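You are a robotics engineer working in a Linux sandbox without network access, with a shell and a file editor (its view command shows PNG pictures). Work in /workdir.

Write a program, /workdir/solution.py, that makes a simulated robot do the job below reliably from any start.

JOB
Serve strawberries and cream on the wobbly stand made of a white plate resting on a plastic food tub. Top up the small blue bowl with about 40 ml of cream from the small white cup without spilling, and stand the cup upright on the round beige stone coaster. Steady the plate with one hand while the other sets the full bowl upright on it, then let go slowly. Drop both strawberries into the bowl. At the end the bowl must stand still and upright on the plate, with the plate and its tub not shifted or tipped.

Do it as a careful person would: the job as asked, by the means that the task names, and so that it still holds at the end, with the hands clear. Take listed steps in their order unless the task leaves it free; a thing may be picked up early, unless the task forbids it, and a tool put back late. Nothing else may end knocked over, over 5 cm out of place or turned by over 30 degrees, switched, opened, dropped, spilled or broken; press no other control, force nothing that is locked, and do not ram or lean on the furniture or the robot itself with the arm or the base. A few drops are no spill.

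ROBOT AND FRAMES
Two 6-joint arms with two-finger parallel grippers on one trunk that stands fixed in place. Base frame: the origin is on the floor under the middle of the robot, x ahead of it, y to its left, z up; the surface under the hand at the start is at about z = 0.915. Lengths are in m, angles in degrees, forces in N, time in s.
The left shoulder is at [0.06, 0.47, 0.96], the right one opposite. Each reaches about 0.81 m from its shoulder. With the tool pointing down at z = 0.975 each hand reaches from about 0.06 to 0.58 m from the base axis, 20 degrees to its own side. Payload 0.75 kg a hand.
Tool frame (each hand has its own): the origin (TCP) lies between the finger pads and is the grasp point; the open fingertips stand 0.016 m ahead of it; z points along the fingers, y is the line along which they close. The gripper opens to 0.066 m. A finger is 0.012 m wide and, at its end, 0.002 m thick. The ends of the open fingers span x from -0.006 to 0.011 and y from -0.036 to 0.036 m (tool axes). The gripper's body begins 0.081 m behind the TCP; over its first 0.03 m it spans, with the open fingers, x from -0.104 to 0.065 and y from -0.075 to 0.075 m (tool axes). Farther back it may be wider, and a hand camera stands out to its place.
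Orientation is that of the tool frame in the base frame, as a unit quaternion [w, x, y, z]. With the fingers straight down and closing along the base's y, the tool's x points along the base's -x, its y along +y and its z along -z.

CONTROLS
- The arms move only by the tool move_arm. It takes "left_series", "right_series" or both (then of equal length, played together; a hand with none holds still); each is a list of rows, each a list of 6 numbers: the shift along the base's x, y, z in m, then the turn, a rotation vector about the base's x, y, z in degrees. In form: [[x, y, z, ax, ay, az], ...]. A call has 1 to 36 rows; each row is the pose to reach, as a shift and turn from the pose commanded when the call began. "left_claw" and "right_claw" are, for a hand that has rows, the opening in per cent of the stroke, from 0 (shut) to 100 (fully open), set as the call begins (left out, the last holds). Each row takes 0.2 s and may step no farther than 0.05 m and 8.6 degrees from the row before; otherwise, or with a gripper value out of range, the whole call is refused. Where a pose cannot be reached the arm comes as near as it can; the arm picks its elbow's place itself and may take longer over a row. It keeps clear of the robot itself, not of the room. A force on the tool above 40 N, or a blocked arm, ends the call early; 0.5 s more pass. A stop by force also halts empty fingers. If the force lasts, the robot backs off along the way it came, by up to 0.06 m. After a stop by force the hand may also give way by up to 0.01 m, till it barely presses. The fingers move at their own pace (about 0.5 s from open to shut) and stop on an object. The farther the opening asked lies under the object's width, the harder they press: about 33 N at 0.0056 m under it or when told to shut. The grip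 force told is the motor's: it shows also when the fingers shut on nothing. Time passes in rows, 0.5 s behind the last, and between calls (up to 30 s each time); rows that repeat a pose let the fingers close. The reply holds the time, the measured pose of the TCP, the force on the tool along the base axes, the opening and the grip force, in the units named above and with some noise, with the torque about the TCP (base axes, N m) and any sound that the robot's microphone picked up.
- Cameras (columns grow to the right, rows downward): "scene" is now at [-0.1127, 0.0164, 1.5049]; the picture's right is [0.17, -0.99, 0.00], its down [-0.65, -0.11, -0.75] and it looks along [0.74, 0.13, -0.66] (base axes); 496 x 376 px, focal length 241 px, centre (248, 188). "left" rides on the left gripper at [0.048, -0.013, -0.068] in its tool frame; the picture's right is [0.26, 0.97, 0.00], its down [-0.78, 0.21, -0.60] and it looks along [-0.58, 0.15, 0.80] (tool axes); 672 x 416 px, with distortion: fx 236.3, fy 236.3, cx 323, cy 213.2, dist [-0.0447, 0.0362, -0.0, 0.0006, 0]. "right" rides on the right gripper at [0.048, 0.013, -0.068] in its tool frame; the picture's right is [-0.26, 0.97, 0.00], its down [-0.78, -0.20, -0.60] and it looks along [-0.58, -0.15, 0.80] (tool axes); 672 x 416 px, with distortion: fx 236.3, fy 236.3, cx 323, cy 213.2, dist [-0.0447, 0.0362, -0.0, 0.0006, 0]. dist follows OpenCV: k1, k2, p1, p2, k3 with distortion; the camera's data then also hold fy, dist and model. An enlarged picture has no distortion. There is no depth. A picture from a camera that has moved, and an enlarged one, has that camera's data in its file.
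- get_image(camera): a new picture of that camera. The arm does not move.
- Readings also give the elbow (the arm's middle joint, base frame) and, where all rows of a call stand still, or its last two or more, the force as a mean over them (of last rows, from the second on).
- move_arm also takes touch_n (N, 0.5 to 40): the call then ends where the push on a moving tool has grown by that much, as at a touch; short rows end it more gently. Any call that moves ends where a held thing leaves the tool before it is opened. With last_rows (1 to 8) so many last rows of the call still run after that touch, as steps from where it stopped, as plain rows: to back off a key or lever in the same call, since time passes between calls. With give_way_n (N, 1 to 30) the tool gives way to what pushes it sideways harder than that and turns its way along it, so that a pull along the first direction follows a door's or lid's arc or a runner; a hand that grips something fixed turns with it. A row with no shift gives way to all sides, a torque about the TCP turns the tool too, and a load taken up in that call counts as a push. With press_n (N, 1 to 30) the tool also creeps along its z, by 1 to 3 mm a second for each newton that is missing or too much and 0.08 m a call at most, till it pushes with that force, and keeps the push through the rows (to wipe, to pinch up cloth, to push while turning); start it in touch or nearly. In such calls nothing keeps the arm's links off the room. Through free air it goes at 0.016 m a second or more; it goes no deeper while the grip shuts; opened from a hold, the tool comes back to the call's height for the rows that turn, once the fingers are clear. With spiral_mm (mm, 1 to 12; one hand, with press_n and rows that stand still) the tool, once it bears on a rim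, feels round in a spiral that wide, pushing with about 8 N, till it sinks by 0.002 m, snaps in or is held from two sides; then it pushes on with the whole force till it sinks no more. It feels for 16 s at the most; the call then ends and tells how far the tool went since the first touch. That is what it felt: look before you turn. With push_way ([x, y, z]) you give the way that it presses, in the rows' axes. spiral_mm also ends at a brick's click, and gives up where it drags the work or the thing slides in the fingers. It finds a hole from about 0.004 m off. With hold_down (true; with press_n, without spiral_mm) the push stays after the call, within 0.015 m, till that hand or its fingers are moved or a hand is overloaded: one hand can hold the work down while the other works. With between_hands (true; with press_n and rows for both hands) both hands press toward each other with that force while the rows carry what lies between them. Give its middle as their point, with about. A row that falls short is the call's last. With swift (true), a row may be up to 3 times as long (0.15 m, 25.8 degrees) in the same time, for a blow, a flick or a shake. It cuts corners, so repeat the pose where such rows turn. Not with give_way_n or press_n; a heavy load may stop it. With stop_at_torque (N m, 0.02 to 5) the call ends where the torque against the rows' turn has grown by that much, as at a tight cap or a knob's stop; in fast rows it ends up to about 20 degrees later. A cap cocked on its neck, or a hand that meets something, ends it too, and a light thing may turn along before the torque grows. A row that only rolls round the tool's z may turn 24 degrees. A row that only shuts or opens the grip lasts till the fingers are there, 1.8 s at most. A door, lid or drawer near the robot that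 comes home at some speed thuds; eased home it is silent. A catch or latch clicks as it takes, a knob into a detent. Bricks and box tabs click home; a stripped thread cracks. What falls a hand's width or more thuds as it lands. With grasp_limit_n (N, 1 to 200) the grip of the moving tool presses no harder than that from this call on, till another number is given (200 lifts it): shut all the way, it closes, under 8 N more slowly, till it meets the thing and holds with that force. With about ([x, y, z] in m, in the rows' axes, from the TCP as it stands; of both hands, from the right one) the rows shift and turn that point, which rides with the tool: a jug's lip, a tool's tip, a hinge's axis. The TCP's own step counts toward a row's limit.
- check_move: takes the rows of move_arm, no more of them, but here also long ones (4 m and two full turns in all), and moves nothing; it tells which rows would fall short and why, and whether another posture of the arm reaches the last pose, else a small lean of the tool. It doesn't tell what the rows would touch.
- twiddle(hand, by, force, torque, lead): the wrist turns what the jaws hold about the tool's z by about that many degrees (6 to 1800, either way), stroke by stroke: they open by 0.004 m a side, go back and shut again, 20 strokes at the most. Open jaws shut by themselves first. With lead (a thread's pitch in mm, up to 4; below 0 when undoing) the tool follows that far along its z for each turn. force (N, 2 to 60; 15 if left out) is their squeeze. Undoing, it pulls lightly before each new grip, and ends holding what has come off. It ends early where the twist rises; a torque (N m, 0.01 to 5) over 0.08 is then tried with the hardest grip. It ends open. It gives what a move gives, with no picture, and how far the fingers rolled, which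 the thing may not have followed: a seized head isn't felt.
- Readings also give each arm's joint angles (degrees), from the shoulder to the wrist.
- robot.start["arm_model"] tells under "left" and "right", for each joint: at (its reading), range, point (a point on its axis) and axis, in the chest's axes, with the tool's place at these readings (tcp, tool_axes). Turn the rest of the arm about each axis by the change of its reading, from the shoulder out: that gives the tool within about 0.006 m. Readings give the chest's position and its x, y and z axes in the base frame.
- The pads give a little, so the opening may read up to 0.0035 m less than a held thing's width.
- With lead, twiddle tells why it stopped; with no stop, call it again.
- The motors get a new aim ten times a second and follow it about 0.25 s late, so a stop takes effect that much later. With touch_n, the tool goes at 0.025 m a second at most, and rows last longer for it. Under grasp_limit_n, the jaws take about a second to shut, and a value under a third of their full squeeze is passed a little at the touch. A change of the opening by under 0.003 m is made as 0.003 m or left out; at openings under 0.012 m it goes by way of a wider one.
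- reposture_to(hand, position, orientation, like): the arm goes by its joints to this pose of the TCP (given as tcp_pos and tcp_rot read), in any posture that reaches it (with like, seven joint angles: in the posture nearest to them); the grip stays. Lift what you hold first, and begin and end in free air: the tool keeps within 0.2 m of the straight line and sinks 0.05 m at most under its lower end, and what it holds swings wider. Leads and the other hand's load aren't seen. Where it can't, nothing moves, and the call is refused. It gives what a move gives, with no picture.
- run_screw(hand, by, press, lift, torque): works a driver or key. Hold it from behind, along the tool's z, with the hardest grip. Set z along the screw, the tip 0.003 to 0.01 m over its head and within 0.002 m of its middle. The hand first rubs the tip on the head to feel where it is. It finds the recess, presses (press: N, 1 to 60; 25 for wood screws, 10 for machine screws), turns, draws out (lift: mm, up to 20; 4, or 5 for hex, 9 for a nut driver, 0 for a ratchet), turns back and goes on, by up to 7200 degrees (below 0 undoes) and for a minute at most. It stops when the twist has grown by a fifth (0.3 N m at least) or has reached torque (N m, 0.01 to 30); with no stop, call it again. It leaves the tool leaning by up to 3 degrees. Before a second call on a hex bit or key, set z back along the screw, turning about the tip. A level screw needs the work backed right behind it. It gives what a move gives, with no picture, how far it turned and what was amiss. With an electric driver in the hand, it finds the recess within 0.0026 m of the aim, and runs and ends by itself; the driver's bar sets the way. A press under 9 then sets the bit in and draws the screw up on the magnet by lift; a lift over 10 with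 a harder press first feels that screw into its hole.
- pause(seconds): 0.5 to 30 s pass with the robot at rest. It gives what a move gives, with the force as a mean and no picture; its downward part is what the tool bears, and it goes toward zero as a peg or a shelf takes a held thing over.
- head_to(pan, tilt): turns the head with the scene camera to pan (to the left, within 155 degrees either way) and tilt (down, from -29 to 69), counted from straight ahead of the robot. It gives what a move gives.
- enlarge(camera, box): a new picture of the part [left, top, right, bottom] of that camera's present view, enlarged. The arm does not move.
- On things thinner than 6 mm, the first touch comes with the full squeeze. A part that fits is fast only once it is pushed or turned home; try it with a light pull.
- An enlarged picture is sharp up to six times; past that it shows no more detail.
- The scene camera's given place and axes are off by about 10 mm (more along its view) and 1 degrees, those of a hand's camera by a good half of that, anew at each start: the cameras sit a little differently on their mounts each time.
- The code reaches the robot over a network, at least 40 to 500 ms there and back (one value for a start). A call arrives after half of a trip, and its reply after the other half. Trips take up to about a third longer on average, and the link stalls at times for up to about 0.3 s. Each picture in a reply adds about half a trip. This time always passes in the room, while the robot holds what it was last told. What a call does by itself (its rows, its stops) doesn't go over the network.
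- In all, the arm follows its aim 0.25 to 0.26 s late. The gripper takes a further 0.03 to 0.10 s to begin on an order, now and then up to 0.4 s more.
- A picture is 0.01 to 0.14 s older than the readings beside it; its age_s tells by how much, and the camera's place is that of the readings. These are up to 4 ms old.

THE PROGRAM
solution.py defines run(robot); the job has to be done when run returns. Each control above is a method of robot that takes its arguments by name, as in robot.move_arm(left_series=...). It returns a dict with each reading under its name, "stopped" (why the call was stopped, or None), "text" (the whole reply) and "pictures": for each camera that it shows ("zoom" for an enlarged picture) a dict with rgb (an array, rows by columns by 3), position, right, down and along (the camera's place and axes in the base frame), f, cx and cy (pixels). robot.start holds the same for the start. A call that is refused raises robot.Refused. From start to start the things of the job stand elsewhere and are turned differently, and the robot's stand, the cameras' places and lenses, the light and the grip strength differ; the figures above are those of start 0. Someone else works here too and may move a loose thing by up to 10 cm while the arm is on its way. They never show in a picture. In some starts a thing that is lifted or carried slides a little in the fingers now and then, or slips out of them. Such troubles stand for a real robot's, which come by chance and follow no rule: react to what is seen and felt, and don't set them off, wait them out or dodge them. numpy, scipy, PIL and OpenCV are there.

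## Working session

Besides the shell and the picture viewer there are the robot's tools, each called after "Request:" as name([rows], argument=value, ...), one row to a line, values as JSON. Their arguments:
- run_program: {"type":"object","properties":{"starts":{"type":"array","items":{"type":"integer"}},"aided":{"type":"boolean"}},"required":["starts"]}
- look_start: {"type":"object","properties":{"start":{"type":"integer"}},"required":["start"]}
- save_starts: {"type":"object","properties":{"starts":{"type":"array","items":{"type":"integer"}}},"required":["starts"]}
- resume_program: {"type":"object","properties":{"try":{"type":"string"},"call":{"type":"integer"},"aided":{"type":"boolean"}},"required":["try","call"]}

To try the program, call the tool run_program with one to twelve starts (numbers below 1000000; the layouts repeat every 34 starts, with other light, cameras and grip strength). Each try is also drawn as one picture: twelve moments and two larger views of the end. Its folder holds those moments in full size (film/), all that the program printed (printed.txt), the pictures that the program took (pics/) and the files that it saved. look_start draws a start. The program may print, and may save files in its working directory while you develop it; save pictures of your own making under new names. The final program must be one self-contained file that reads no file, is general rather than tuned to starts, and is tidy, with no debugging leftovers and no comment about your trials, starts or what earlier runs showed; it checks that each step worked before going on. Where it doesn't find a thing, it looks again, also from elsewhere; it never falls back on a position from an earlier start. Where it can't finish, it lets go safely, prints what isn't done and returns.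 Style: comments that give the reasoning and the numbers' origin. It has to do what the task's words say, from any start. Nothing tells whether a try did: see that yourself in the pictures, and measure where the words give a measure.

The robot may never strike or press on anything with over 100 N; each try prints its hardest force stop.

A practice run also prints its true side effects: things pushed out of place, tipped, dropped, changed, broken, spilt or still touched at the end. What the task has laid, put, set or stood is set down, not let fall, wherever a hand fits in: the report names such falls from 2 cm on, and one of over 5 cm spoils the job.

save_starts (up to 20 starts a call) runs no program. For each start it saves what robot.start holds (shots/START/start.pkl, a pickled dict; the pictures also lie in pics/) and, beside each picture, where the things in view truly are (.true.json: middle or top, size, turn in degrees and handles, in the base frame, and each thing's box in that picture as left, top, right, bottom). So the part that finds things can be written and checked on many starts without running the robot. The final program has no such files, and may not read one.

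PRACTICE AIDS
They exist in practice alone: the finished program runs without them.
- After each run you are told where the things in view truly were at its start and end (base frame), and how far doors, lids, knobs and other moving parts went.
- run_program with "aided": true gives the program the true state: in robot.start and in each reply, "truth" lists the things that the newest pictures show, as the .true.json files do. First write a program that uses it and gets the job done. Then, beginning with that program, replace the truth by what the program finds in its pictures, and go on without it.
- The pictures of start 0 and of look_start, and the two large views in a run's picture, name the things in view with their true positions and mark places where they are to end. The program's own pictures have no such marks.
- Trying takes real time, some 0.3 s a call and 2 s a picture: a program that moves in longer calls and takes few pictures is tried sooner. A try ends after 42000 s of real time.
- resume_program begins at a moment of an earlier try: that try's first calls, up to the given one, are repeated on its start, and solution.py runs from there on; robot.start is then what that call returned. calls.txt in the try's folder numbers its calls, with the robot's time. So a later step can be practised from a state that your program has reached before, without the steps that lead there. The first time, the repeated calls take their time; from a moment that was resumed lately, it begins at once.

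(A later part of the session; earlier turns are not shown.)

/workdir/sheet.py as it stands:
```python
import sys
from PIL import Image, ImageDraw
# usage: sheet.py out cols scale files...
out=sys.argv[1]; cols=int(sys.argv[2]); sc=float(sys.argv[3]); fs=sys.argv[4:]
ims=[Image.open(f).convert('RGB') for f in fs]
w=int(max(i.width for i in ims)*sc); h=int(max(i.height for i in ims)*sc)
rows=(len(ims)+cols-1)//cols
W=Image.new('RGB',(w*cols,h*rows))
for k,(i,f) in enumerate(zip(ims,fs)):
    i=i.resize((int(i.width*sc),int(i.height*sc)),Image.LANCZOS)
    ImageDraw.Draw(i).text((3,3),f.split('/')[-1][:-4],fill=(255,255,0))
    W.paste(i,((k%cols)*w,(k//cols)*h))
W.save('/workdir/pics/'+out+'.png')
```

Request:
run_program(starts=[16], aided=true)

```text
start 16: the program ran to its end; ended at 300 s after 183 calls; force stops 0; side effects: spilled 8 ml or g; something was spilt; picture: runs/009_start16/film.png
truly, at the start (base frame, m): toothpick cup middle [0.581, -0.221, 0.94], turned 24.0 degrees; meal bowl middle [0.302, -0.12, 0.945], turned 88.0 degrees; sandstone coaster middle [0.57, -0.12, 0.918], turned 90.0 degrees; side plate middle [0.41, 0.01, 0.988], turned 90.0 degrees; hulled strawberry middle [0.37, 0.37, 0.933], turned 90.0 degrees; hulled strawberry middle [0.4, 0.25, 0.933], turned 90.0 degrees; bread roll middle [0.448, 0.58, 0.962]; lid middle [0.41, 0.01, 0.973], turned 90.0 degrees; food tub middle [0.41, 0.01, 0.945], turned 90.0 degrees; crossword book middle [0.45, 0.585, 0.921], turned 78.0 degrees; coupon book middle [0.455, 0.615, 0.937], turned 74.0 degrees
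truly, at the end (base frame, m): toothpick cup middle [0.571, -0.124, 0.947], turned 81.0 degrees; meal bowl middle [0.302, -0.12, 0.945], turned 88.0 degrees; sandstone coaster middle [0.57, -0.12, 0.918], turned 90.0 degrees; side plate middle [0.41, 0.01, 0.988], turned 90.0 degrees; hulled strawberry middle [0.37, 0.37, 0.933], turned 90.0 degrees; hulled strawberry middle [0.4, 0.25, 0.933], turned 90.0 degrees; wrapped straw middle [0.57, 0.19, 0.918], turned 82.0 degrees; lid middle [0.41, 0.01, 0.973], turned 90.0 degrees; television power button middle [0.41, -0.294, 1.005], slid to -0.0 (shut 0.0, open 0.002); food tub middle [0.41, 0.01, 0.945], turned 90.0 degrees; back scratcher middle [0.685, -0.384, 0.94], turned 91.0 degrees; island pan drawer middle [0.488, 0.302, 0.734], slid to 0.0 (shut 0.0, open 0.4); island linen top drawer middle [0.49, -0.4, 0.735], slid to 0.0 (shut 0.0, open 0.4); lid middle [0.52, -0.54, 1.001], turned 90.0 degrees; fish oil bottle middle [0.52, -0.54, 0.96], turned 90.0 degrees; bread roll middle [0.448, 0.58, 0.962]
truly, parts that move: television power button slides from 0 (shut) to 2 (open) mm: -0 at the start, -0 to -0 on the way, -0 at the end; island linen top drawer slides from 0 (shut) to 400 (open) mm: 0 at the start, 0 to 0 on the way, 0 at the end; island pan drawer slides from 0 (shut) to 400 (open) mm: 0 at the start, 0 to 0 on the way, 0 at the end
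e 1509, in run
    _run(_Robot(robot))
    ~~~~^^^^^^^^^^^^^^^
  File "solution.py", line 1418, in run
    job.steady_plate()
    ~~~~~~~~~~~~~~~~^^
  File "solution.py", line 1465, in new
    r = old(self, *a, **k)
  File "solution.py", line 1291, in steady_plate
    self.scene.sight(arm, plate)
    ~~~~~~~~~~~~~~~~^^^^^^^^^^^^
  File "solution.py", line 1465, in new
    r = old(self, *a, **k)
  File "solution.py", line 1014, in sight
    raise Trouble(f"the {arm.side} camera does not show the {item.name} where it was")
<run_path>.Trouble: the left camera does not show the plate where it was
```

```bash
cd /workdir/runs/009_start16 && grep -v "^ \|levels" log.txt | cut -c1-175 | sed 's/  */ /g'; tail -1 log.txt
```

```text
[ 2.2 c2] == survey
[ 2.2 c2] == tuck_blind left
[ 6.6 c4] == tuck_blind right
[ 14.8 c10] f001 measure_plate sup 0.72 seen 1.00 d [-0.7 0. 20.7] [ 0.2 -0.1 0. ]
[ 14.8 c11] f002 measure_plate sup 0.76 seen 1.00 d [-2. -0.6 18.7] [ 0.2 -0.2 -0. ]
[ 14.8 c11] located plate [433.1 18.5 978. ] vs truth [23.1 8.5]
[ 14.8 c13] f003 measure_bowl sup 0.71 seen 1.00 d [-12.5 5.2 8.9] 
[ 14.8 c13] located bowl [ 315.5 -110.8 915. ] vs truth [13.5 9.2]
[ 14.8 c15] f004 measure_cup sup 0.85 seen 1.00 d [-19.3 0.9 7. ] 
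[ 14.8 c15] located cup [ 596.7 -211.1 915. ] vs truth [15.7 9.9]
[ 14.8 c17] f005 measure_coast sup 0.76 seen 0.96 d [-0.2 6.6 2.4] 
[ 14.8 c17] located coaster [ 591.8 -109.4 915. ] vs truth [21.8 10.6]
[ 14.8 c19] f006 measure_straw sup 0.53 seen 1.00 d [4.9 2. 0.6] 
[ 14.8 c20] f007 measure_straw sup 0.59 seen 1.00 d [2.6 3.6 0.3] 
[ 14.8 c21] f008 measure_straw sup 0.51 seen 1.00 d [ 5.4 1. -0.1] 
[ 14.8 c22] f009 measure_straw sup 0.45 seen 1.00 d [ 0.7 -1.9 0.1] 
[ 22.1 c26] f010 measure_straw sup 0.51 seen 1.00 d [1.7 1.1 0.7] 
[ 22.1 c27] f011 measure_straw sup 0.49 seen 1.00 d [5.3 1.1 0.1] 
[ 22.1 c28] f012 measure_straw sup 0.41 seen 1.00 d [6.4 2.6 0.3] 
[ 22.1 c29] f013 measure_straw sup 0.38 seen 1.00 d [-2.6 -0.3 -0.5] 
[ 26.0 c33] f014 measure_straw sup 0.65 seen 1.00 d [-1.9 -0.5 0.2] 
[ 28.5 c35] located strawberry [390.1 395.5 915. ] vs truth [20.1 25.5]
[ 28.5 c37] f015 measure_straw sup 0.59 seen 1.00 d [3. 3.8 0.2] 
[ 28.5 c38] f016 measure_straw sup 0.51 seen 1.00 d [ 6.2 0.8 -0.2] 
[ 28.5 c39] f017 measure_straw sup 0.32 seen 1.00 d [ 0.2 1.4 -0.1] 
[ 28.5 c40] f018 measure_straw sup 0.47 seen 1.00 d [20.7 -2.7 -0.5] 
[ 32.0 c44] f019 measure_straw sup 0.52 seen 1.00 d [2.3 1.4 0.4] 
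[ 32.0 c45] f020 measure_straw sup 0.39 seen 1.00 d [-1.3 2.3 0.1] 
[ 32.0 c46] f021 measure_straw sup 0.28 seen 1.00 d [-2.6 1.4 -0.5] 
[ 32.0 c47] f022 measure_straw sup 0.63 seen 0.57 d [-0.3 3.2 -0.4] 
[ 35.9 c51] f023 measure_straw sup 0.61 seen 1.00 d [ 3.2 2.4 -0.4] 
[ 38.4 c53] located strawberry [419.2 270.4 915. ] vs truth [19.2 20.4]
[ 38.4 c55] f024 find_television sup 0.64 seen 1.00 d [2.5 4.6 0. ] 
[ 38.4 c55] tv [ -10.5 -308. ] head [ 0.8 -12.7 -13.9] [ 0.2 -0.1 0.2]
[ 38.4 c56] == introduce right plate
[ 40.8 c57] grip r (0.066,) -> 0.066 0.0
[ 51.8 c59] travel r q [53. 27. 40. -0. 87. 0.] miss [-1.8 2.7 -3.4] lead [[0.1, -1.5, -0.5, -0.4, -0.5, -0.1], [0.3, -0.4, 0.2, 0.0, 0.1, 0.1]]
[ 51.8 c60] f026 calibrate sup 1.00 seen 1.00 d [ 5.7 -1.9 -15. ] [ 0.2 -0.1 -0.1]
[ 51.8 c61] f027 sight_plate sup 0.74 seen 0.71 d [21.6 2.5 1.3] [ 0.8 -0.9 -1.6]
[ 51.8 c61] r error [21.6 2.5 1.3] [ 0.8 -0.9 -1.6] tcp [ 415.5 -26. 1131.2]
[ 51.8 c61] == take_cup
[ 54.5 c62] grip r (0.066,) -> 0.066 0.1
[ 54.5 c62] == approach right cup 
[ 60.8 c63] travel r q [ 44. 40. 46. -39. 87. 81.] miss [-0.5 3.4 -1.4] lead [[-0.1, -1.5, -0.4, -0.5, -0.3, 0.1], [0.2, -0.6, 0.4, -0.0, 0.1, 0.5]]
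[ 60.8 c64] f028 sight_cup sup 0.95 seen 1.00 d [-2.7 10.8 2.7] [-1.2 -1.8 -1.3]
[ 60.8 c64] r error [18.8 13.3 4. ] [-0.4 -2.7 -2.8] tcp [ 546.8 -161.6 1018.2]
[ 64.0 c65] line r to [ 568.6 -189.5 990.1] [-37. 50.] miss [ -1.4 0.7 -10.2] [-0.5 0.7 -0.1]
[ 65.5 c66] line r to [ 568.6 -189.5 990.1] [-37. 50.] miss [-0.3 0. -7.5] [-0.6 0.9 0.2]
[ 67.0 c67] line r to [ 568.6 -189.5 990.1] [-37. 50.] miss [ 0.2 -1.1 -6.1] [-0.5 0.4 -0.3]
[ 68.2 c68] line r to [ 568.6 -189.5 990.1] [-37. 50.] miss [ 0.1 -0.3 -1. ] [-0.1 0.1 0.1]
[ 68.2 c69] f029 sight_cup sup 0.94 seen 1.00 d [-0.8 0. -0.3] [-0.3 0.2 0.5]
[ 68.2 c69] r error [18.1 13.3 3.7] [-0.7 -2.6 -2.3] tcp [ 567.4 -190. 989.1]
[ 70.5 c70] line r to [ 581.4 -199.3 971. ] [-37. 50.] miss [-0.7 -0. 7.5] [ 0.4 -0.5 -0.3]
[ 72.0 c71] line r to [ 581.4 -199.3 971. ] [-37. 50.] miss [ 0. -0.1 1.6] [ 0.2 -0.2 -0.2]
[ 72.0 c72] f030 sight_cup sup 0.87 seen 1.00 d [ 0.2 -0.1 -0.2] [-0.1 0.1 -0.2]
[ 72.0 c72] r error [18.3 13.2 3.5] [-0.8 -2.5 -2.5] tcp [ 580.8 -199.7 972.7]
[ 74.4 c73] line r to [ 596.7 -211.1 948. ] [-37. 50.] miss [ 0. -0.2 0.5] [ 0.2 -0.1 0.1]
[ 76.9 c74] truth toothpick cup [ 581. -222. 940.] tilt 0
[ 76.9 c74] grip r (0,) -> 0.0561 33.7
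[ 76.9 c75] f031 check_load sup 0.86 seen 0.70 d [ 0.2 -0.6 0.5] [1.3 1. 2.6]
[ 76.9 c75] load True [21. 0.3 24.9] foot [ 596.4 -211.2 915.7] axis [-0.3 1.1]
[ 79.7 c76] truth toothpick cup [ 580. -223. 976.] tilt 1
[ 79.7 c76] line r to [ 596.4 -212.2 988.3] [-39. 51.] miss [-0.5 -0. -3.8] [ 0. 0.2 -0.4]
[ 79.7 c77] f032 check_load sup 0.89 seen 0.70 d [ 0.1 0.1 -0.4] [-0.6 -0.2 -1.3]
[ 79.7 c77] load True [20.9 0.4 25.2] foot [ 595.3 -211.4 952. ] axis [ 0.2 -0.6]
[ 79.7 c77] == pour
[ 81.8 c78] truth toothpick cup [ 578. -222. 975.] tilt 1
[ 81.8 c78] line r to [ 595.2 -212.4 984.7] [-40. 51.] miss [-0.3 0.4 -1.4] [0.2 0.4 0. ]
[ 87.7 c79] truth toothpick cup [ 547. -151. 1033.] tilt 2
[ 93.5 c80] truth toothpick cup [ 449. -130. 1058.] tilt 3
[ 99.4 c81] truth toothpick cup [ 292. -156. 1026.] tilt 3
[ 99.4 c82] f033 check_load sup 0.63 seen 0.70 d [-6.8 3.4 7.2] [ 1.5 -0.2 -1. ]
[ 99.4 c82] load True [27.8 -2. 18. ] foot [ 314.1 -152.9 1011. ] axis [ 1.3 -0.5]
[ 99.4 c83] f034 sight_bowl sup 0.88 seen 0.56 d [-10.8 -9.4 -6.5] [0.9 1.9 1.7]
[ 99.4 c83] r error [ 7.5 3.8 -3.1] [ 0.1 -0.6 -0.8] tcp [ 302.8 -152.4 1036.1]
[ 102.2 c84] truth toothpick cup [ 301. -137. 1005.] tilt 3
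[ 102.2 c84] line r to [ 309.9 -133.2 1016.5] [79. 51.] miss [-0.2 -1.4 -2.1] [-0.4 -0.2 0.3]
[ 103.5 c85] truth toothpick cup [ 301. -134. 1007.] tilt 2
[ 103.5 c85] line r to [ 309.9 -133.2 1016.5] [79. 51.] miss [-0.2 1.3 0.1] [ 0. 0.1 -0.2]
[ 103.5 c86] f035 sight_bowl sup 0.79 seen 0.46 d [ 2.7 4. -1.7] [-0.6 0.8 0.7]
[ 103.5 c86] r error [10.2 7.8 -4.7] [-0.5 0.2 -0.1] tcp [ 313.8 -126.8 1015.2]
[ 105.3 c87] truth toothpick cup [ 298. -139. 1010.] tilt 2
[ 105.3 c87] line r to [ 309.9 -133.2 1016.5] [79. 51.] miss [-0.1 0.3 1.1] [-0. -0.1 0.3]
[ 110.2 c88] truth toothpick cup [ 301. -151. 1013.] tilt 24
[ 112.9 c89] truth toothpick cup [ 301. -150. 1013.] tilt 24
[ 112.9 c90] gauge 0.8 level 27.5
[ 115.9 c91] truth toothpick cup [ 301. -153. 1013.] tilt 33
[ 118.6 c92] truth toothpick cup [ 302. -152. 1014.] tilt 33
[ 118.6 c93] gauge 2.4 level 27.86
[ 121.6 c94] truth toothpick cup [ 301. -154. 1014.] tilt 42
[ 124.2 c95] truth toothpick cup [ 301. -153. 1014.] tilt 42
[ 124.2 c96] gauge 8.9 level 29.33
[ 127.2 c97] truth toothpick cup [ 301. -154. 1013.] tilt 51
[ 129.9 c98] truth toothpick cup [ 302. -154. 1014.] tilt 51
[ 129.9 c99] truth toothpick cup [ 302. -153. 1014.] tilt 51
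[ 129.9 c99] gauge 20.7 level 31.95
[ 132.5 c100] truth toothpick cup [ 301. -154. 1013.] tilt 58
[ 135.2 c101] truth toothpick cup [ 301. -153. 1014.] tilt 57
[ 135.2 c102] gauge 28.3 level 33.63
[ 137.6 c103] truth toothpick cup [ 301. -154. 1012.] tilt 61
[ 140.2 c104] truth toothpick cup [ 301. -154. 1013.] tilt 61
[ 140.2 c105] gauge None level 33.63
[ 142.8 c106] truth toothpick cup [ 299. -152. 1011.] tilt 51
[ 145.3 c107] truth toothpick cup [ 301. -156. 1074.] tilt 52
[ 145.3 c107] line r to [ 308.9 -140.8 1074.3] [-87. 79.] miss [ 0.4 -1.3 0.4] [-0.2 -0.2 -0.1]
[ 145.3 c108] gauge 27.6 level 33.48
[ 148.1 c109] truth toothpick cup [ 300. -153. 1015.] tilt 51
[ 148.1 c109] line r to [ 308.9 -140.8 1014.3] [-87. 79.] miss [-0.4 1.1 0.9] [ 0.6 0.3 -0.2]
[ 151.6 c110] truth toothpick cup [ 301. -154. 1011.] tilt 65
[ 154.2 c112] gauge None level 33.48
[ 156.8 c113] truth toothpick cup [ 302. -154. 1011.] tilt 56
[ 159.3 c114] truth toothpick cup [ 301. -155. 1074.] tilt 56
[ 159.3 c114] line r to [ 309. -140.6 1073.1] [-90. 75.] miss [ 0.7 -1.1 0.4] [-0. -0.1 -0.1]
[ 159.3 c115] gauge 28.6 level 33.69
[ 162.1 c116] truth toothpick cup [ 301. -155. 1011.] tilt 56
[ 162.1 c116] line r to [ 309. -140.6 1013.1] [-90. 75.] miss [-0.1 -0.3 -2.1] [-0. 0.3 0. ]
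[ 165.6 c117] truth toothpick cup [ 300. -153. 1011.] tilt 69
[ 168.2 c119] gauge None level 33.69
[ 170.8 c120] truth toothpick cup [ 301. -155. 1012.] tilt 60
[ 173.3 c121] truth toothpick cup [ 301. -154. 1073.] tilt 59
[ 173.3 c121] line r to [ 309. -140.3 1071.7] [-91. 71.] miss [ 0.3 -0.1 0.5] [ 0.1 0.1 -0.2]
[ 173.3 c122] gauge 31.7 level 34.36
[ 176.1 c123] truth toothpick cup [ 300. -155. 1014.] tilt 59
[ 176.1 c123] line r to [ 309. -140.3 1011.7] [-91. 71.] miss [-1.1 -0.3 2.1] [ 0.6 -0.2 -0.4]
[ 179.3 c124] truth toothpick cup [ 301. -153. 1012.] tilt 72
[ 182.0 c126] gauge None level 34.36
[ 184.7 c127] truth toothpick cup [ 301. -155. 1013.] tilt 62
[ 187.2 c128] truth toothpick cup [ 300. -155. 1073.] tilt 62
[ 187.2 c128] line r to [ 309. -140. 1070.7] [-92. 68.] miss [-0.1 -1.1 1.2] [ 0.1 -0.2 -0.1]
[ 187.2 c129] truth toothpick cup [ 300. -156. 1073.] tilt 62
[ 187.2 c129] gauge 32.7 level 34.58
[ 190.0 c130] truth toothpick cup [ 301. -155. 1010.] tilt 62
[ 190.0 c130] line r to [ 309. -140. 1010.7] [-92. 68.] miss [-0.1 -0.3 -2.2] [-0. 0. 0.2]
[ 193.3 c131] truth toothpick cup [ 300. -151. 1012.] tilt 74
[ 195.9 c132] truth toothpick cup [ 300. -150. 1012.] tilt 74
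[ 195.9 c133] gauge None level 34.58
[ 198.5 c134] truth toothpick cup [ 301. -154. 1013.] tilt 64
[ 201.0 c135] truth toothpick cup [ 300. -155. 1071.] tilt 65
[ 201.0 c135] line r to [ 309.1 -139.7 1069.8] [-93. 66.] miss [-0.1 -1.3 -0.8] [-0.1 0. 0. ]
[ 201.0 c136] gauge 35.0 level 35.07
[ 203.8 c137] truth toothpick cup [ 301. -153. 1011.] tilt 64
[ 203.8 c137] line r to [ 309.1 -139.7 1009.8] [-93. 66.] miss [ 0.1 0.5 -0.8] [0.1 0.2 0.1]
[ 206.9 c138] truth toothpick cup [ 300. -151. 1014.] tilt 76
[ 209.6 c140] gauge None level 35.07
[ 212.2 c141] truth toothpick cup [ 301. -153. 1012.] tilt 66
[ 214.7 c142] truth toothpick cup [ 301. -155. 1071.] tilt 66
[ 214.7 c142] line r to [ 309.1 -139.5 1069.1] [-93. 64.] miss [ 1.2 -0.7 -0. ] [-0.1 -0. -0. ]
[ 214.7 c143] gauge 36.6 level 35.42
[ 217.4 c144] truth toothpick cup [ 299. -154. 1011.] tilt 66
[ 217.4 c144] line r to [ 309.1 -139.5 1009.1] [-93. 64.] miss [-1.6 -0. 0.6] [ 0.4 -0.1 -0.1]
[ 220.6 c145] truth toothpick cup [ 300. -151. 1015.] tilt 77
[ 223.3 c147] gauge None level 35.42
[ 225.8 c148] truth toothpick cup [ 300. -154. 1012.] tilt 67
[ 228.3 c149] truth toothpick cup [ 300. -156. 1071.] tilt 67
[ 228.3 c149] line r to [ 309.1 -139.3 1068.6] [-93. 63.] miss [ 0.6 -2. 0. ] [ 0.1 -0.2 -0. ]
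[ 228.3 c150] truth toothpick cup [ 300. -155. 1071.] tilt 67
[ 228.3 c150] gauge 38.1 level 35.74
[ 231.1 c151] truth toothpick cup [ 301. -152. 1009.] tilt 67
[ 231.1 c151] line r to [ 309.1 -139.3 1008.6] [-93. 63.] miss [ 0.5 1.4 -1.4] [-0. 0. -0.1]
[ 234.2 c152] truth toothpick cup [ 300. -151. 1016.] tilt 78
[ 236.8 c153] truth toothpick cup [ 301. -151. 1016.] tilt 78
[ 236.8 c154] gauge None level 35.74
[ 239.4 c155] truth toothpick cup [ 299. -154. 1011.] tilt 68
[ 241.9 c156] truth toothpick cup [ 300. -154. 1070.] tilt 68
[ 241.9 c156] line r to [ 309.1 -139.2 1068.2] [-93. 62.] miss [ 0.6 -0.9 -0.4] [-0.1 0.1 -0.1]
[ 241.9 c157] gauge 40.3 level 36.21
[ 244.7 c158] truth toothpick cup [ 301. -154. 1011.] tilt 68
[ 244.7 c158] line r to [ 309.1 -139.2 1008.2] [-93. 62.] miss [0.4 0.1 0.8] [ 0.3 -0. 0. ]
[ 249.8 c159] truth toothpick cup [ 301. -153. 1017.] tilt 35
[ 254.8 c160] truth toothpick cup [ 297. -140. 1011.] tilt 2
[ 256.5 c161] truth toothpick cup [ 300. -140. 1031.] tilt 2
[ 256.5 c161] line r to [ 309.9 -133.2 1036.5] [79. 51.] miss [ 1. -0.8 2.2] [-0.3 -0.5 0.2]
[ 256.5 c161] == stand_cup
[ 256.5 c161] == set_down coaster 
[ 258.4 c162] truth toothpick cup [ 299. -140. 1032.] tilt 2
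[ 258.4 c162] line r to [ 311. -134. 1038.8] [80. 51.] miss [-1.1 -0.2 1.6] [0. 0.1 0.3]
[ 263.2 c163] truth toothpick cup [ 450. -105. 1049.] tilt 2
[ 268.1 c164] truth toothpick cup [ 591. -106. 1004.] tilt 1
[ 268.1 c165] truth toothpick cup [ 591. -106. 1005.] tilt 1
[ 268.1 c165] f057 check_load sup 0.64 seen 0.68 d [12.4 -4.6 -8.2] [ 3.2 -2.3 -2.8]
[ 268.1 c165] load True [16.3 4.8 25.4] foot [603.1 -96.6 978.8] axis [ 4.4 -3.5]
[ 268.1 c166] truth toothpick cup [ 592. -106. 1005.] tilt 1
[ 268.1 c166] f058 sight_coast sup 0.98 seen 0.43 d [10. 5.2 6.4] [ 0.5 -0.8 0.2]
[ 268.1 c166] r error [20.1 13. 1.7] [ 0. -0.6 0.1] tcp [ 611.6 -96.7 1015.4]
[ 271.6 c167] truth toothpick cup [ 568. -122. 957.] tilt 6
[ 271.6 c167] line r to [ 588. -112.9 977.1] [15. 48.] miss [ -0.7 0.5 -10.5] [-0.5 1. -0. ]
[ 273.1 c168] truth toothpick cup [ 569. -123. 961.] tilt 6
[ 273.1 c168] line r to [ 588. -112.9 977.1] [15. 48.] miss [ 0.1 -0.5 -6.3] [-0.5 0.5 -0.1]
[ 274.4 c169] truth toothpick cup [ 569. -121. 968.] tilt 6
[ 274.4 c169] line r to [ 588. -112.9 977.1] [15. 48.] miss [-0.1 0.9 0.7] [ 0.4 -0.2 0.3]
[ 274.4 c170] f059 sight_coast sup 0.83 seen 0.54 d [1.2 1.6 0. ] [-0.4 0.5 0.7]
[ 274.4 c170] r error [21.4 14.5 1.7] [-0.4 -0.1 0.8] tcp [ 589.8 -110.2 978.2]
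[ 276.6 c171] truth toothpick cup [ 567. -124. 952.] tilt 6
[ 276.6 c171] line r to [ 588. -112.9 960.1] [15. 48.] miss [-0.5 -1. 1.5] [ 0. -0. 0.1]
[ 276.6 c171] == touch_down right 
[ 278.3 c172] truth toothpick cup [ 568. -123. 949.] tilt 6
[ 278.3 c172] line r to [ 588. -112.9 956.1] [15. 48.] miss [-0.2 -0.1 2.8] [ 0.1 -0.2 -0. ]
[ 280.0 c173] truth toothpick cup [ 568. -122. 949.] tilt 6
[ 280.0 c173] line r to [ 588. -112.9 954.1] [15. 48.] miss [0.5 0.8 4.9] [ 0.2 -0.4 0. ]
[ 282.7 c174] truth toothpick cup [ 571. -124. 947.] tilt 0
[ 282.7 c174] grip r (0.066,) -> 0.0658 0.1
[ 282.7 c175] f060 sight_cup sup 0.62 seen 0.86 d [ 2.2 5.7 -2.9] [ 0.5 1.1 -0.9]
[ 282.7 c175] r error [23.6 20.3 -1.2] [ 0.1 0.9 -0.1] tcp [ 591. -106.6 956.1]
[ 286.3 c176] line r to [ 546.2 -118.5 1008.6] [15. 49.] miss [0. 0.5 3. ] [ 0.5 -0.2 -0.2]
[ 286.3 c176] == introduce left strawberry
[ 287.4 c177] grip l (0.066,) -> 0.066 0.1
[ 291.3 c178] travel l q [-12. -9. 93. -0. 91. 2.] miss [-0.2 -1. -0. ] lead [[-0.2, -1.2, -0.8, -0.1, -0.5, -0.1], [0.2, 0.1, 0.0, 0.3, 0.0, 0.6]]
[ 291.3 c179] f061 calibrate sup 1.00 seen 1.00 d [ 5.8 -2.3 -3.9] [-0.3 -0. 0.4]
[ 291.3 c180] f062 sight_straw sup 0.75 seen 1.00 d [2.9 4.8 8.3] [-1.7 -5.6 -0. ]
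[ 291.3 c180] l error [2.9 4.8 8.3] [-1.7 -5.6 -0. ] tcp [ 380.3 402.8 1108.9]
[ 291.3 c180] == steady_plate
[ 293.4 c181] grip l (0.04,) -> 0.04 0.0
[ 299.4 c182] travel l q [-16. 50. 42. -78. 103. 5.] miss [ 0.7 -0.9 -6. ] lead [[-0.2, -1.4, -0.6, -0.6, -0.4, 0.0], [0.2, -0.3, 0.1, 0.0, 0.1, 0.6]]
[ 299.4 c183] truth lid [ 520. -540. 1001.] tilt 0
[ 299.4 c183] f063 sight_plate sup 0.29 seen 0.80 d [20.2 35.3 20.6] [-8.7 -2.2 3.8]
[ 299.4 c183] TROUBLE in sight the left camera does not show the plate where it was
[ 299.4 c183] TROUBLE in steady_plate the left camera does not show the plate where it was
[ 299.4 c183] Traceback (most recent call last):
<run_path>.Trouble: the left camera does not show the plate where it was

[ 299.4 c183] real time 1749 cpu 14
[ 299.4 c183] real time 1749 cpu 14
```

View /workdir/runs/009_start16/film.png

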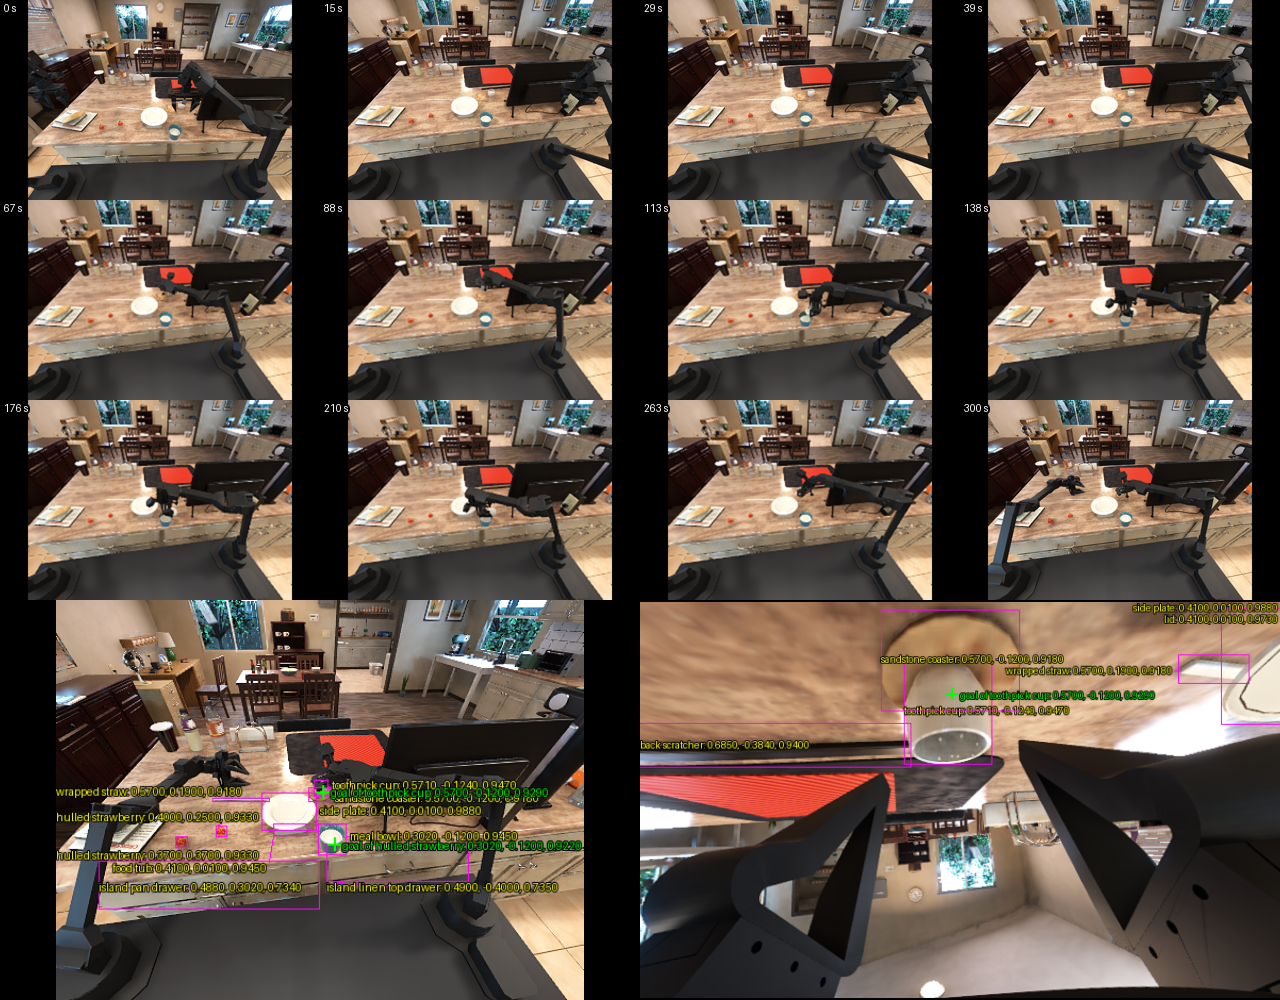

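```bash
cd /workdir/runs/009_start16 && ls -la --time-style=full-iso f0{01,10,24,26,30,33,36,37,38,39,40,56,60,63}* | awk '{print $7,$9}'; ls pics/*.png | wc -l; ls pics | sed -n '1,400p' | grep png | tr '\n' ' '; grep "levels" log.txt | cut -c1-150 | head -9
```

```text
09:12:47.792390442 f001_measure_plate.jpg
09:13:21.904801691 f010_measure_straw.jpg
09:14:28.104436060 f024_find_television.jpg
09:15:13.767893192 f026_calibrate.jpg
09:16:19.371786885 f030_sight_cup.jpg
09:18:29.056926083 f033_check_load.jpg
09:20:03.407991288 f036_levels.jpg
09:20:46.032502856 f037_levels.jpg
09:22:14.301607760 f038_levels.jpg
09:23:49.424669918 f039_levels.jpg
09:24:53.179114738 f040_levels.jpg
09:37:22.953221928 f056_levels.jpg
09:40:07.934869115 f060_sight_cup.jpg
09:40:55.687083697 f063_sight_plate.jpg
84
000_left.png 000_right.png 000_scene.png 010_scene.png 011_zoom.png 012_zoom.png 013_zoom.png 014_zoom.png 015_zoom.png 016_zoom.png 017_zoom.png 018_zoom.png 019_zoom.png 020_zoom.png 021_zoom.png 022_zoom.png 023_zoom.png 025_zoom.png 027_scene.png 028_zoom.png 029_zoom.png 030_zoom.png 031_zoom.png 032_zoom.png 034_scene.png 035_zoom.png 036_zoom.png 038_scene.png 039_zoom.png 040_zoom.png 041_zoom.png 042_zoom.png 043_zoom.png 045_scene.png 046_zoom.png 047_zoom.png 048_zoom.png 049_zoom.png 050_zoom.png 052_scene.png 053_zoom.png 054_zoom.png 056_scene.png 057_zoom.png 058_zoom.png 059_zoom.png 065_zoom.png 066_zoom.png 070_zoom.png 076_zoom.png 079_zoom.png 083_zoom.png 086_zoom.png 094_zoom.png 095_zoom.png 098_zoom.png 104_zoom.png 107_zoom.png 111_zoom.png 115_zoom.png 118_zoom.png 122_zoom.png 126_zoom.png 131_zoom.png 134_zoom.png 139_zoom.png 142_zoom.png 147_zoom.png 151_zoom.png 155_zoom.png 159_zoom.png 164_zoom.png 167_zoom.png 172_zoom.png 175_zoom.png 180_zoom.png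 183_zoom.png 193_zoom.png 194_zoom.png 198_zoom.png 204_zoom.png 208_zoom.png 209_zoom.png 213_zoom.png [  38.4 c56]   f025 levels sup 0.73 seen 1.00 d [ 0.2 -0.1  8.8] 
[  38.4 c56]     levels 45 [42.2 26.  26.6 26.3 26.8 26.9 26.9 27.7 27.2 27.6 27.8 27.8 28.2 28.  42.8]
[ 112.9 c90]   f036 levels sup 0.63 seen 0.78 d [4.3 0.3 2.8] 
[ 112.9 c90]     levels 24 [ nan  nan  nan  nan  nan  nan  nan 36.  28.1 28.  28.6 27.9 28.  28.  27.4]
[ 118.6 c93]   f037 levels sup 0.60 seen 0.78 d [4.5 0.3 2.5] 
[ 118.6 c93]     levels 24 [ nan  nan  nan  nan  nan  nan  nan 36.3 28.3 28.4 28.9 28.2 28.1 28.  27.3]
[ 124.2 c96]   f038 levels sup 0.61 seen 0.77 d [4.3 0.3 2.7] 
[ 124.2 c96]     levels 24 [ nan  nan  nan  nan  nan  nan  nan 29.6 29.7 29.5 50.9 33.2 49.8 29.7 28.8]
[ 129.9 c99]   f039 levels sup 0.67 seen 0.72 d [4.6 0.2 2.3] 
```

```bash
cd /workdir && python3 sheet.py a 4 0.9 runs/009_start16/f0{25,36,37,38,39,40,41,42,44,48,56}_*.jpg
```

```text
(no output)
```

View /workdir/pics/a.png

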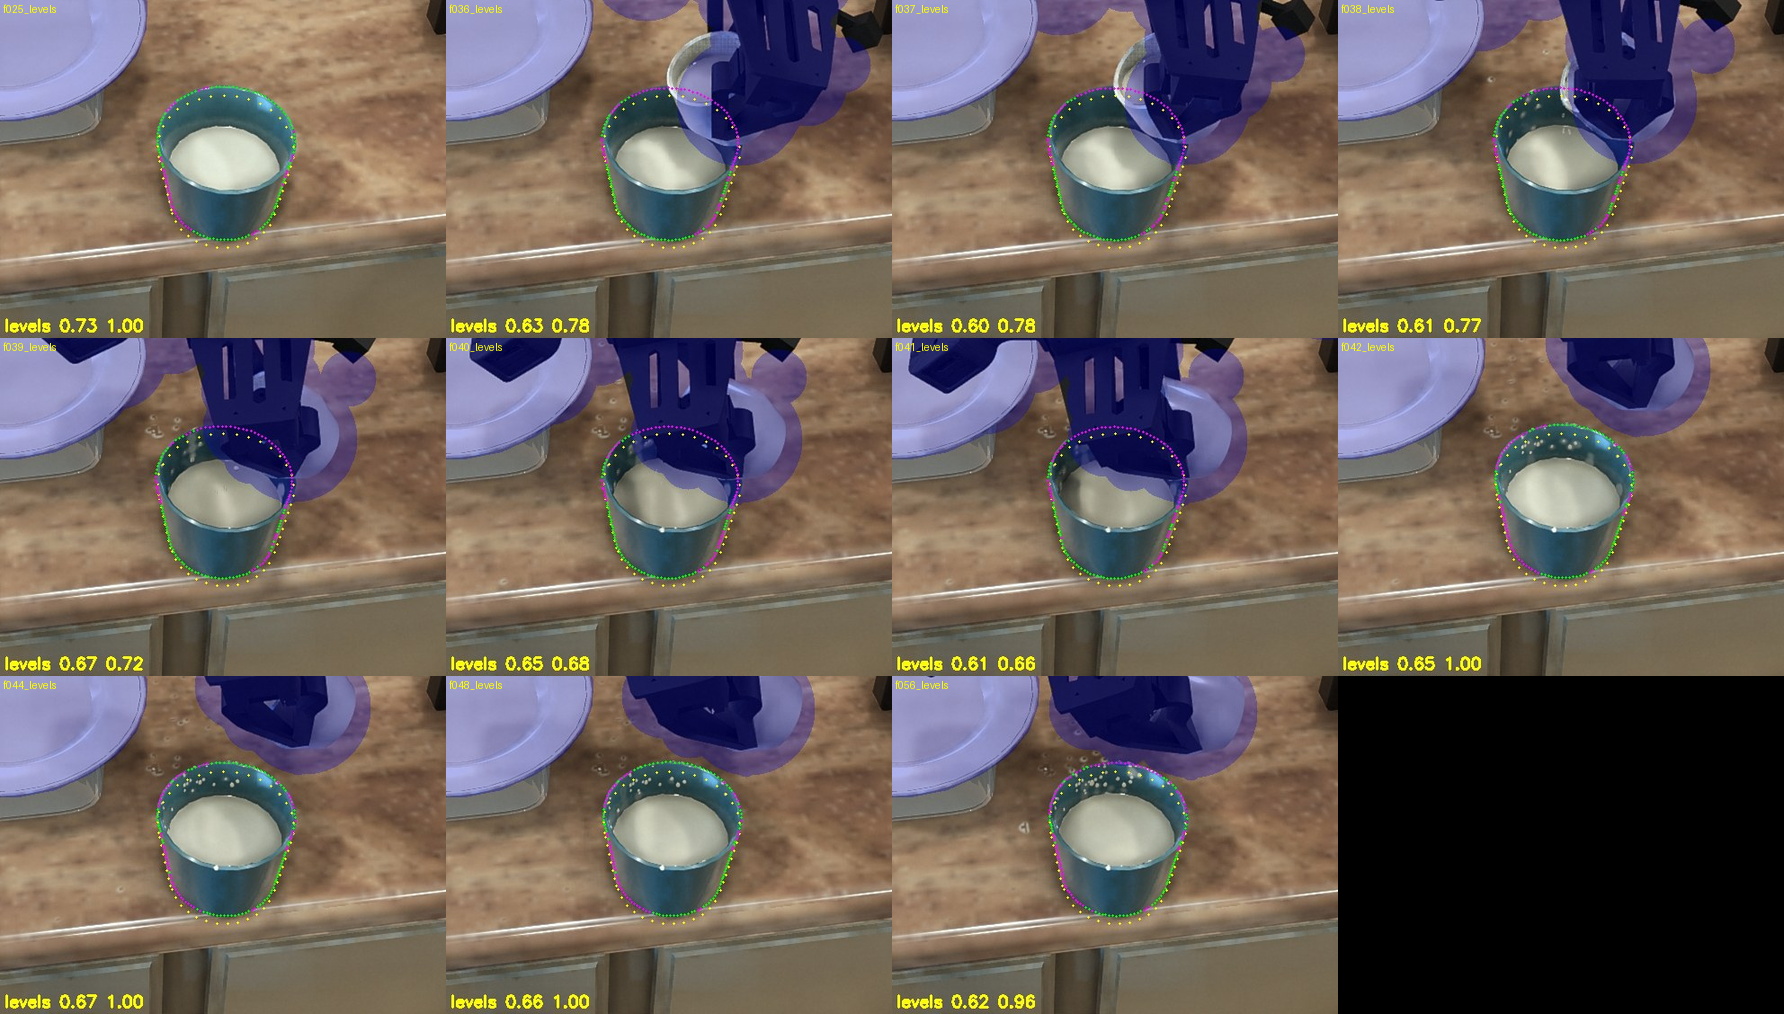

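```bash
cd /workdir && python3 sheet.py a 3 1.0 runs/009_start16/f0{02,06,07,31,33,57,34,58,63}_*.jpg
```

```text
(no output)
```

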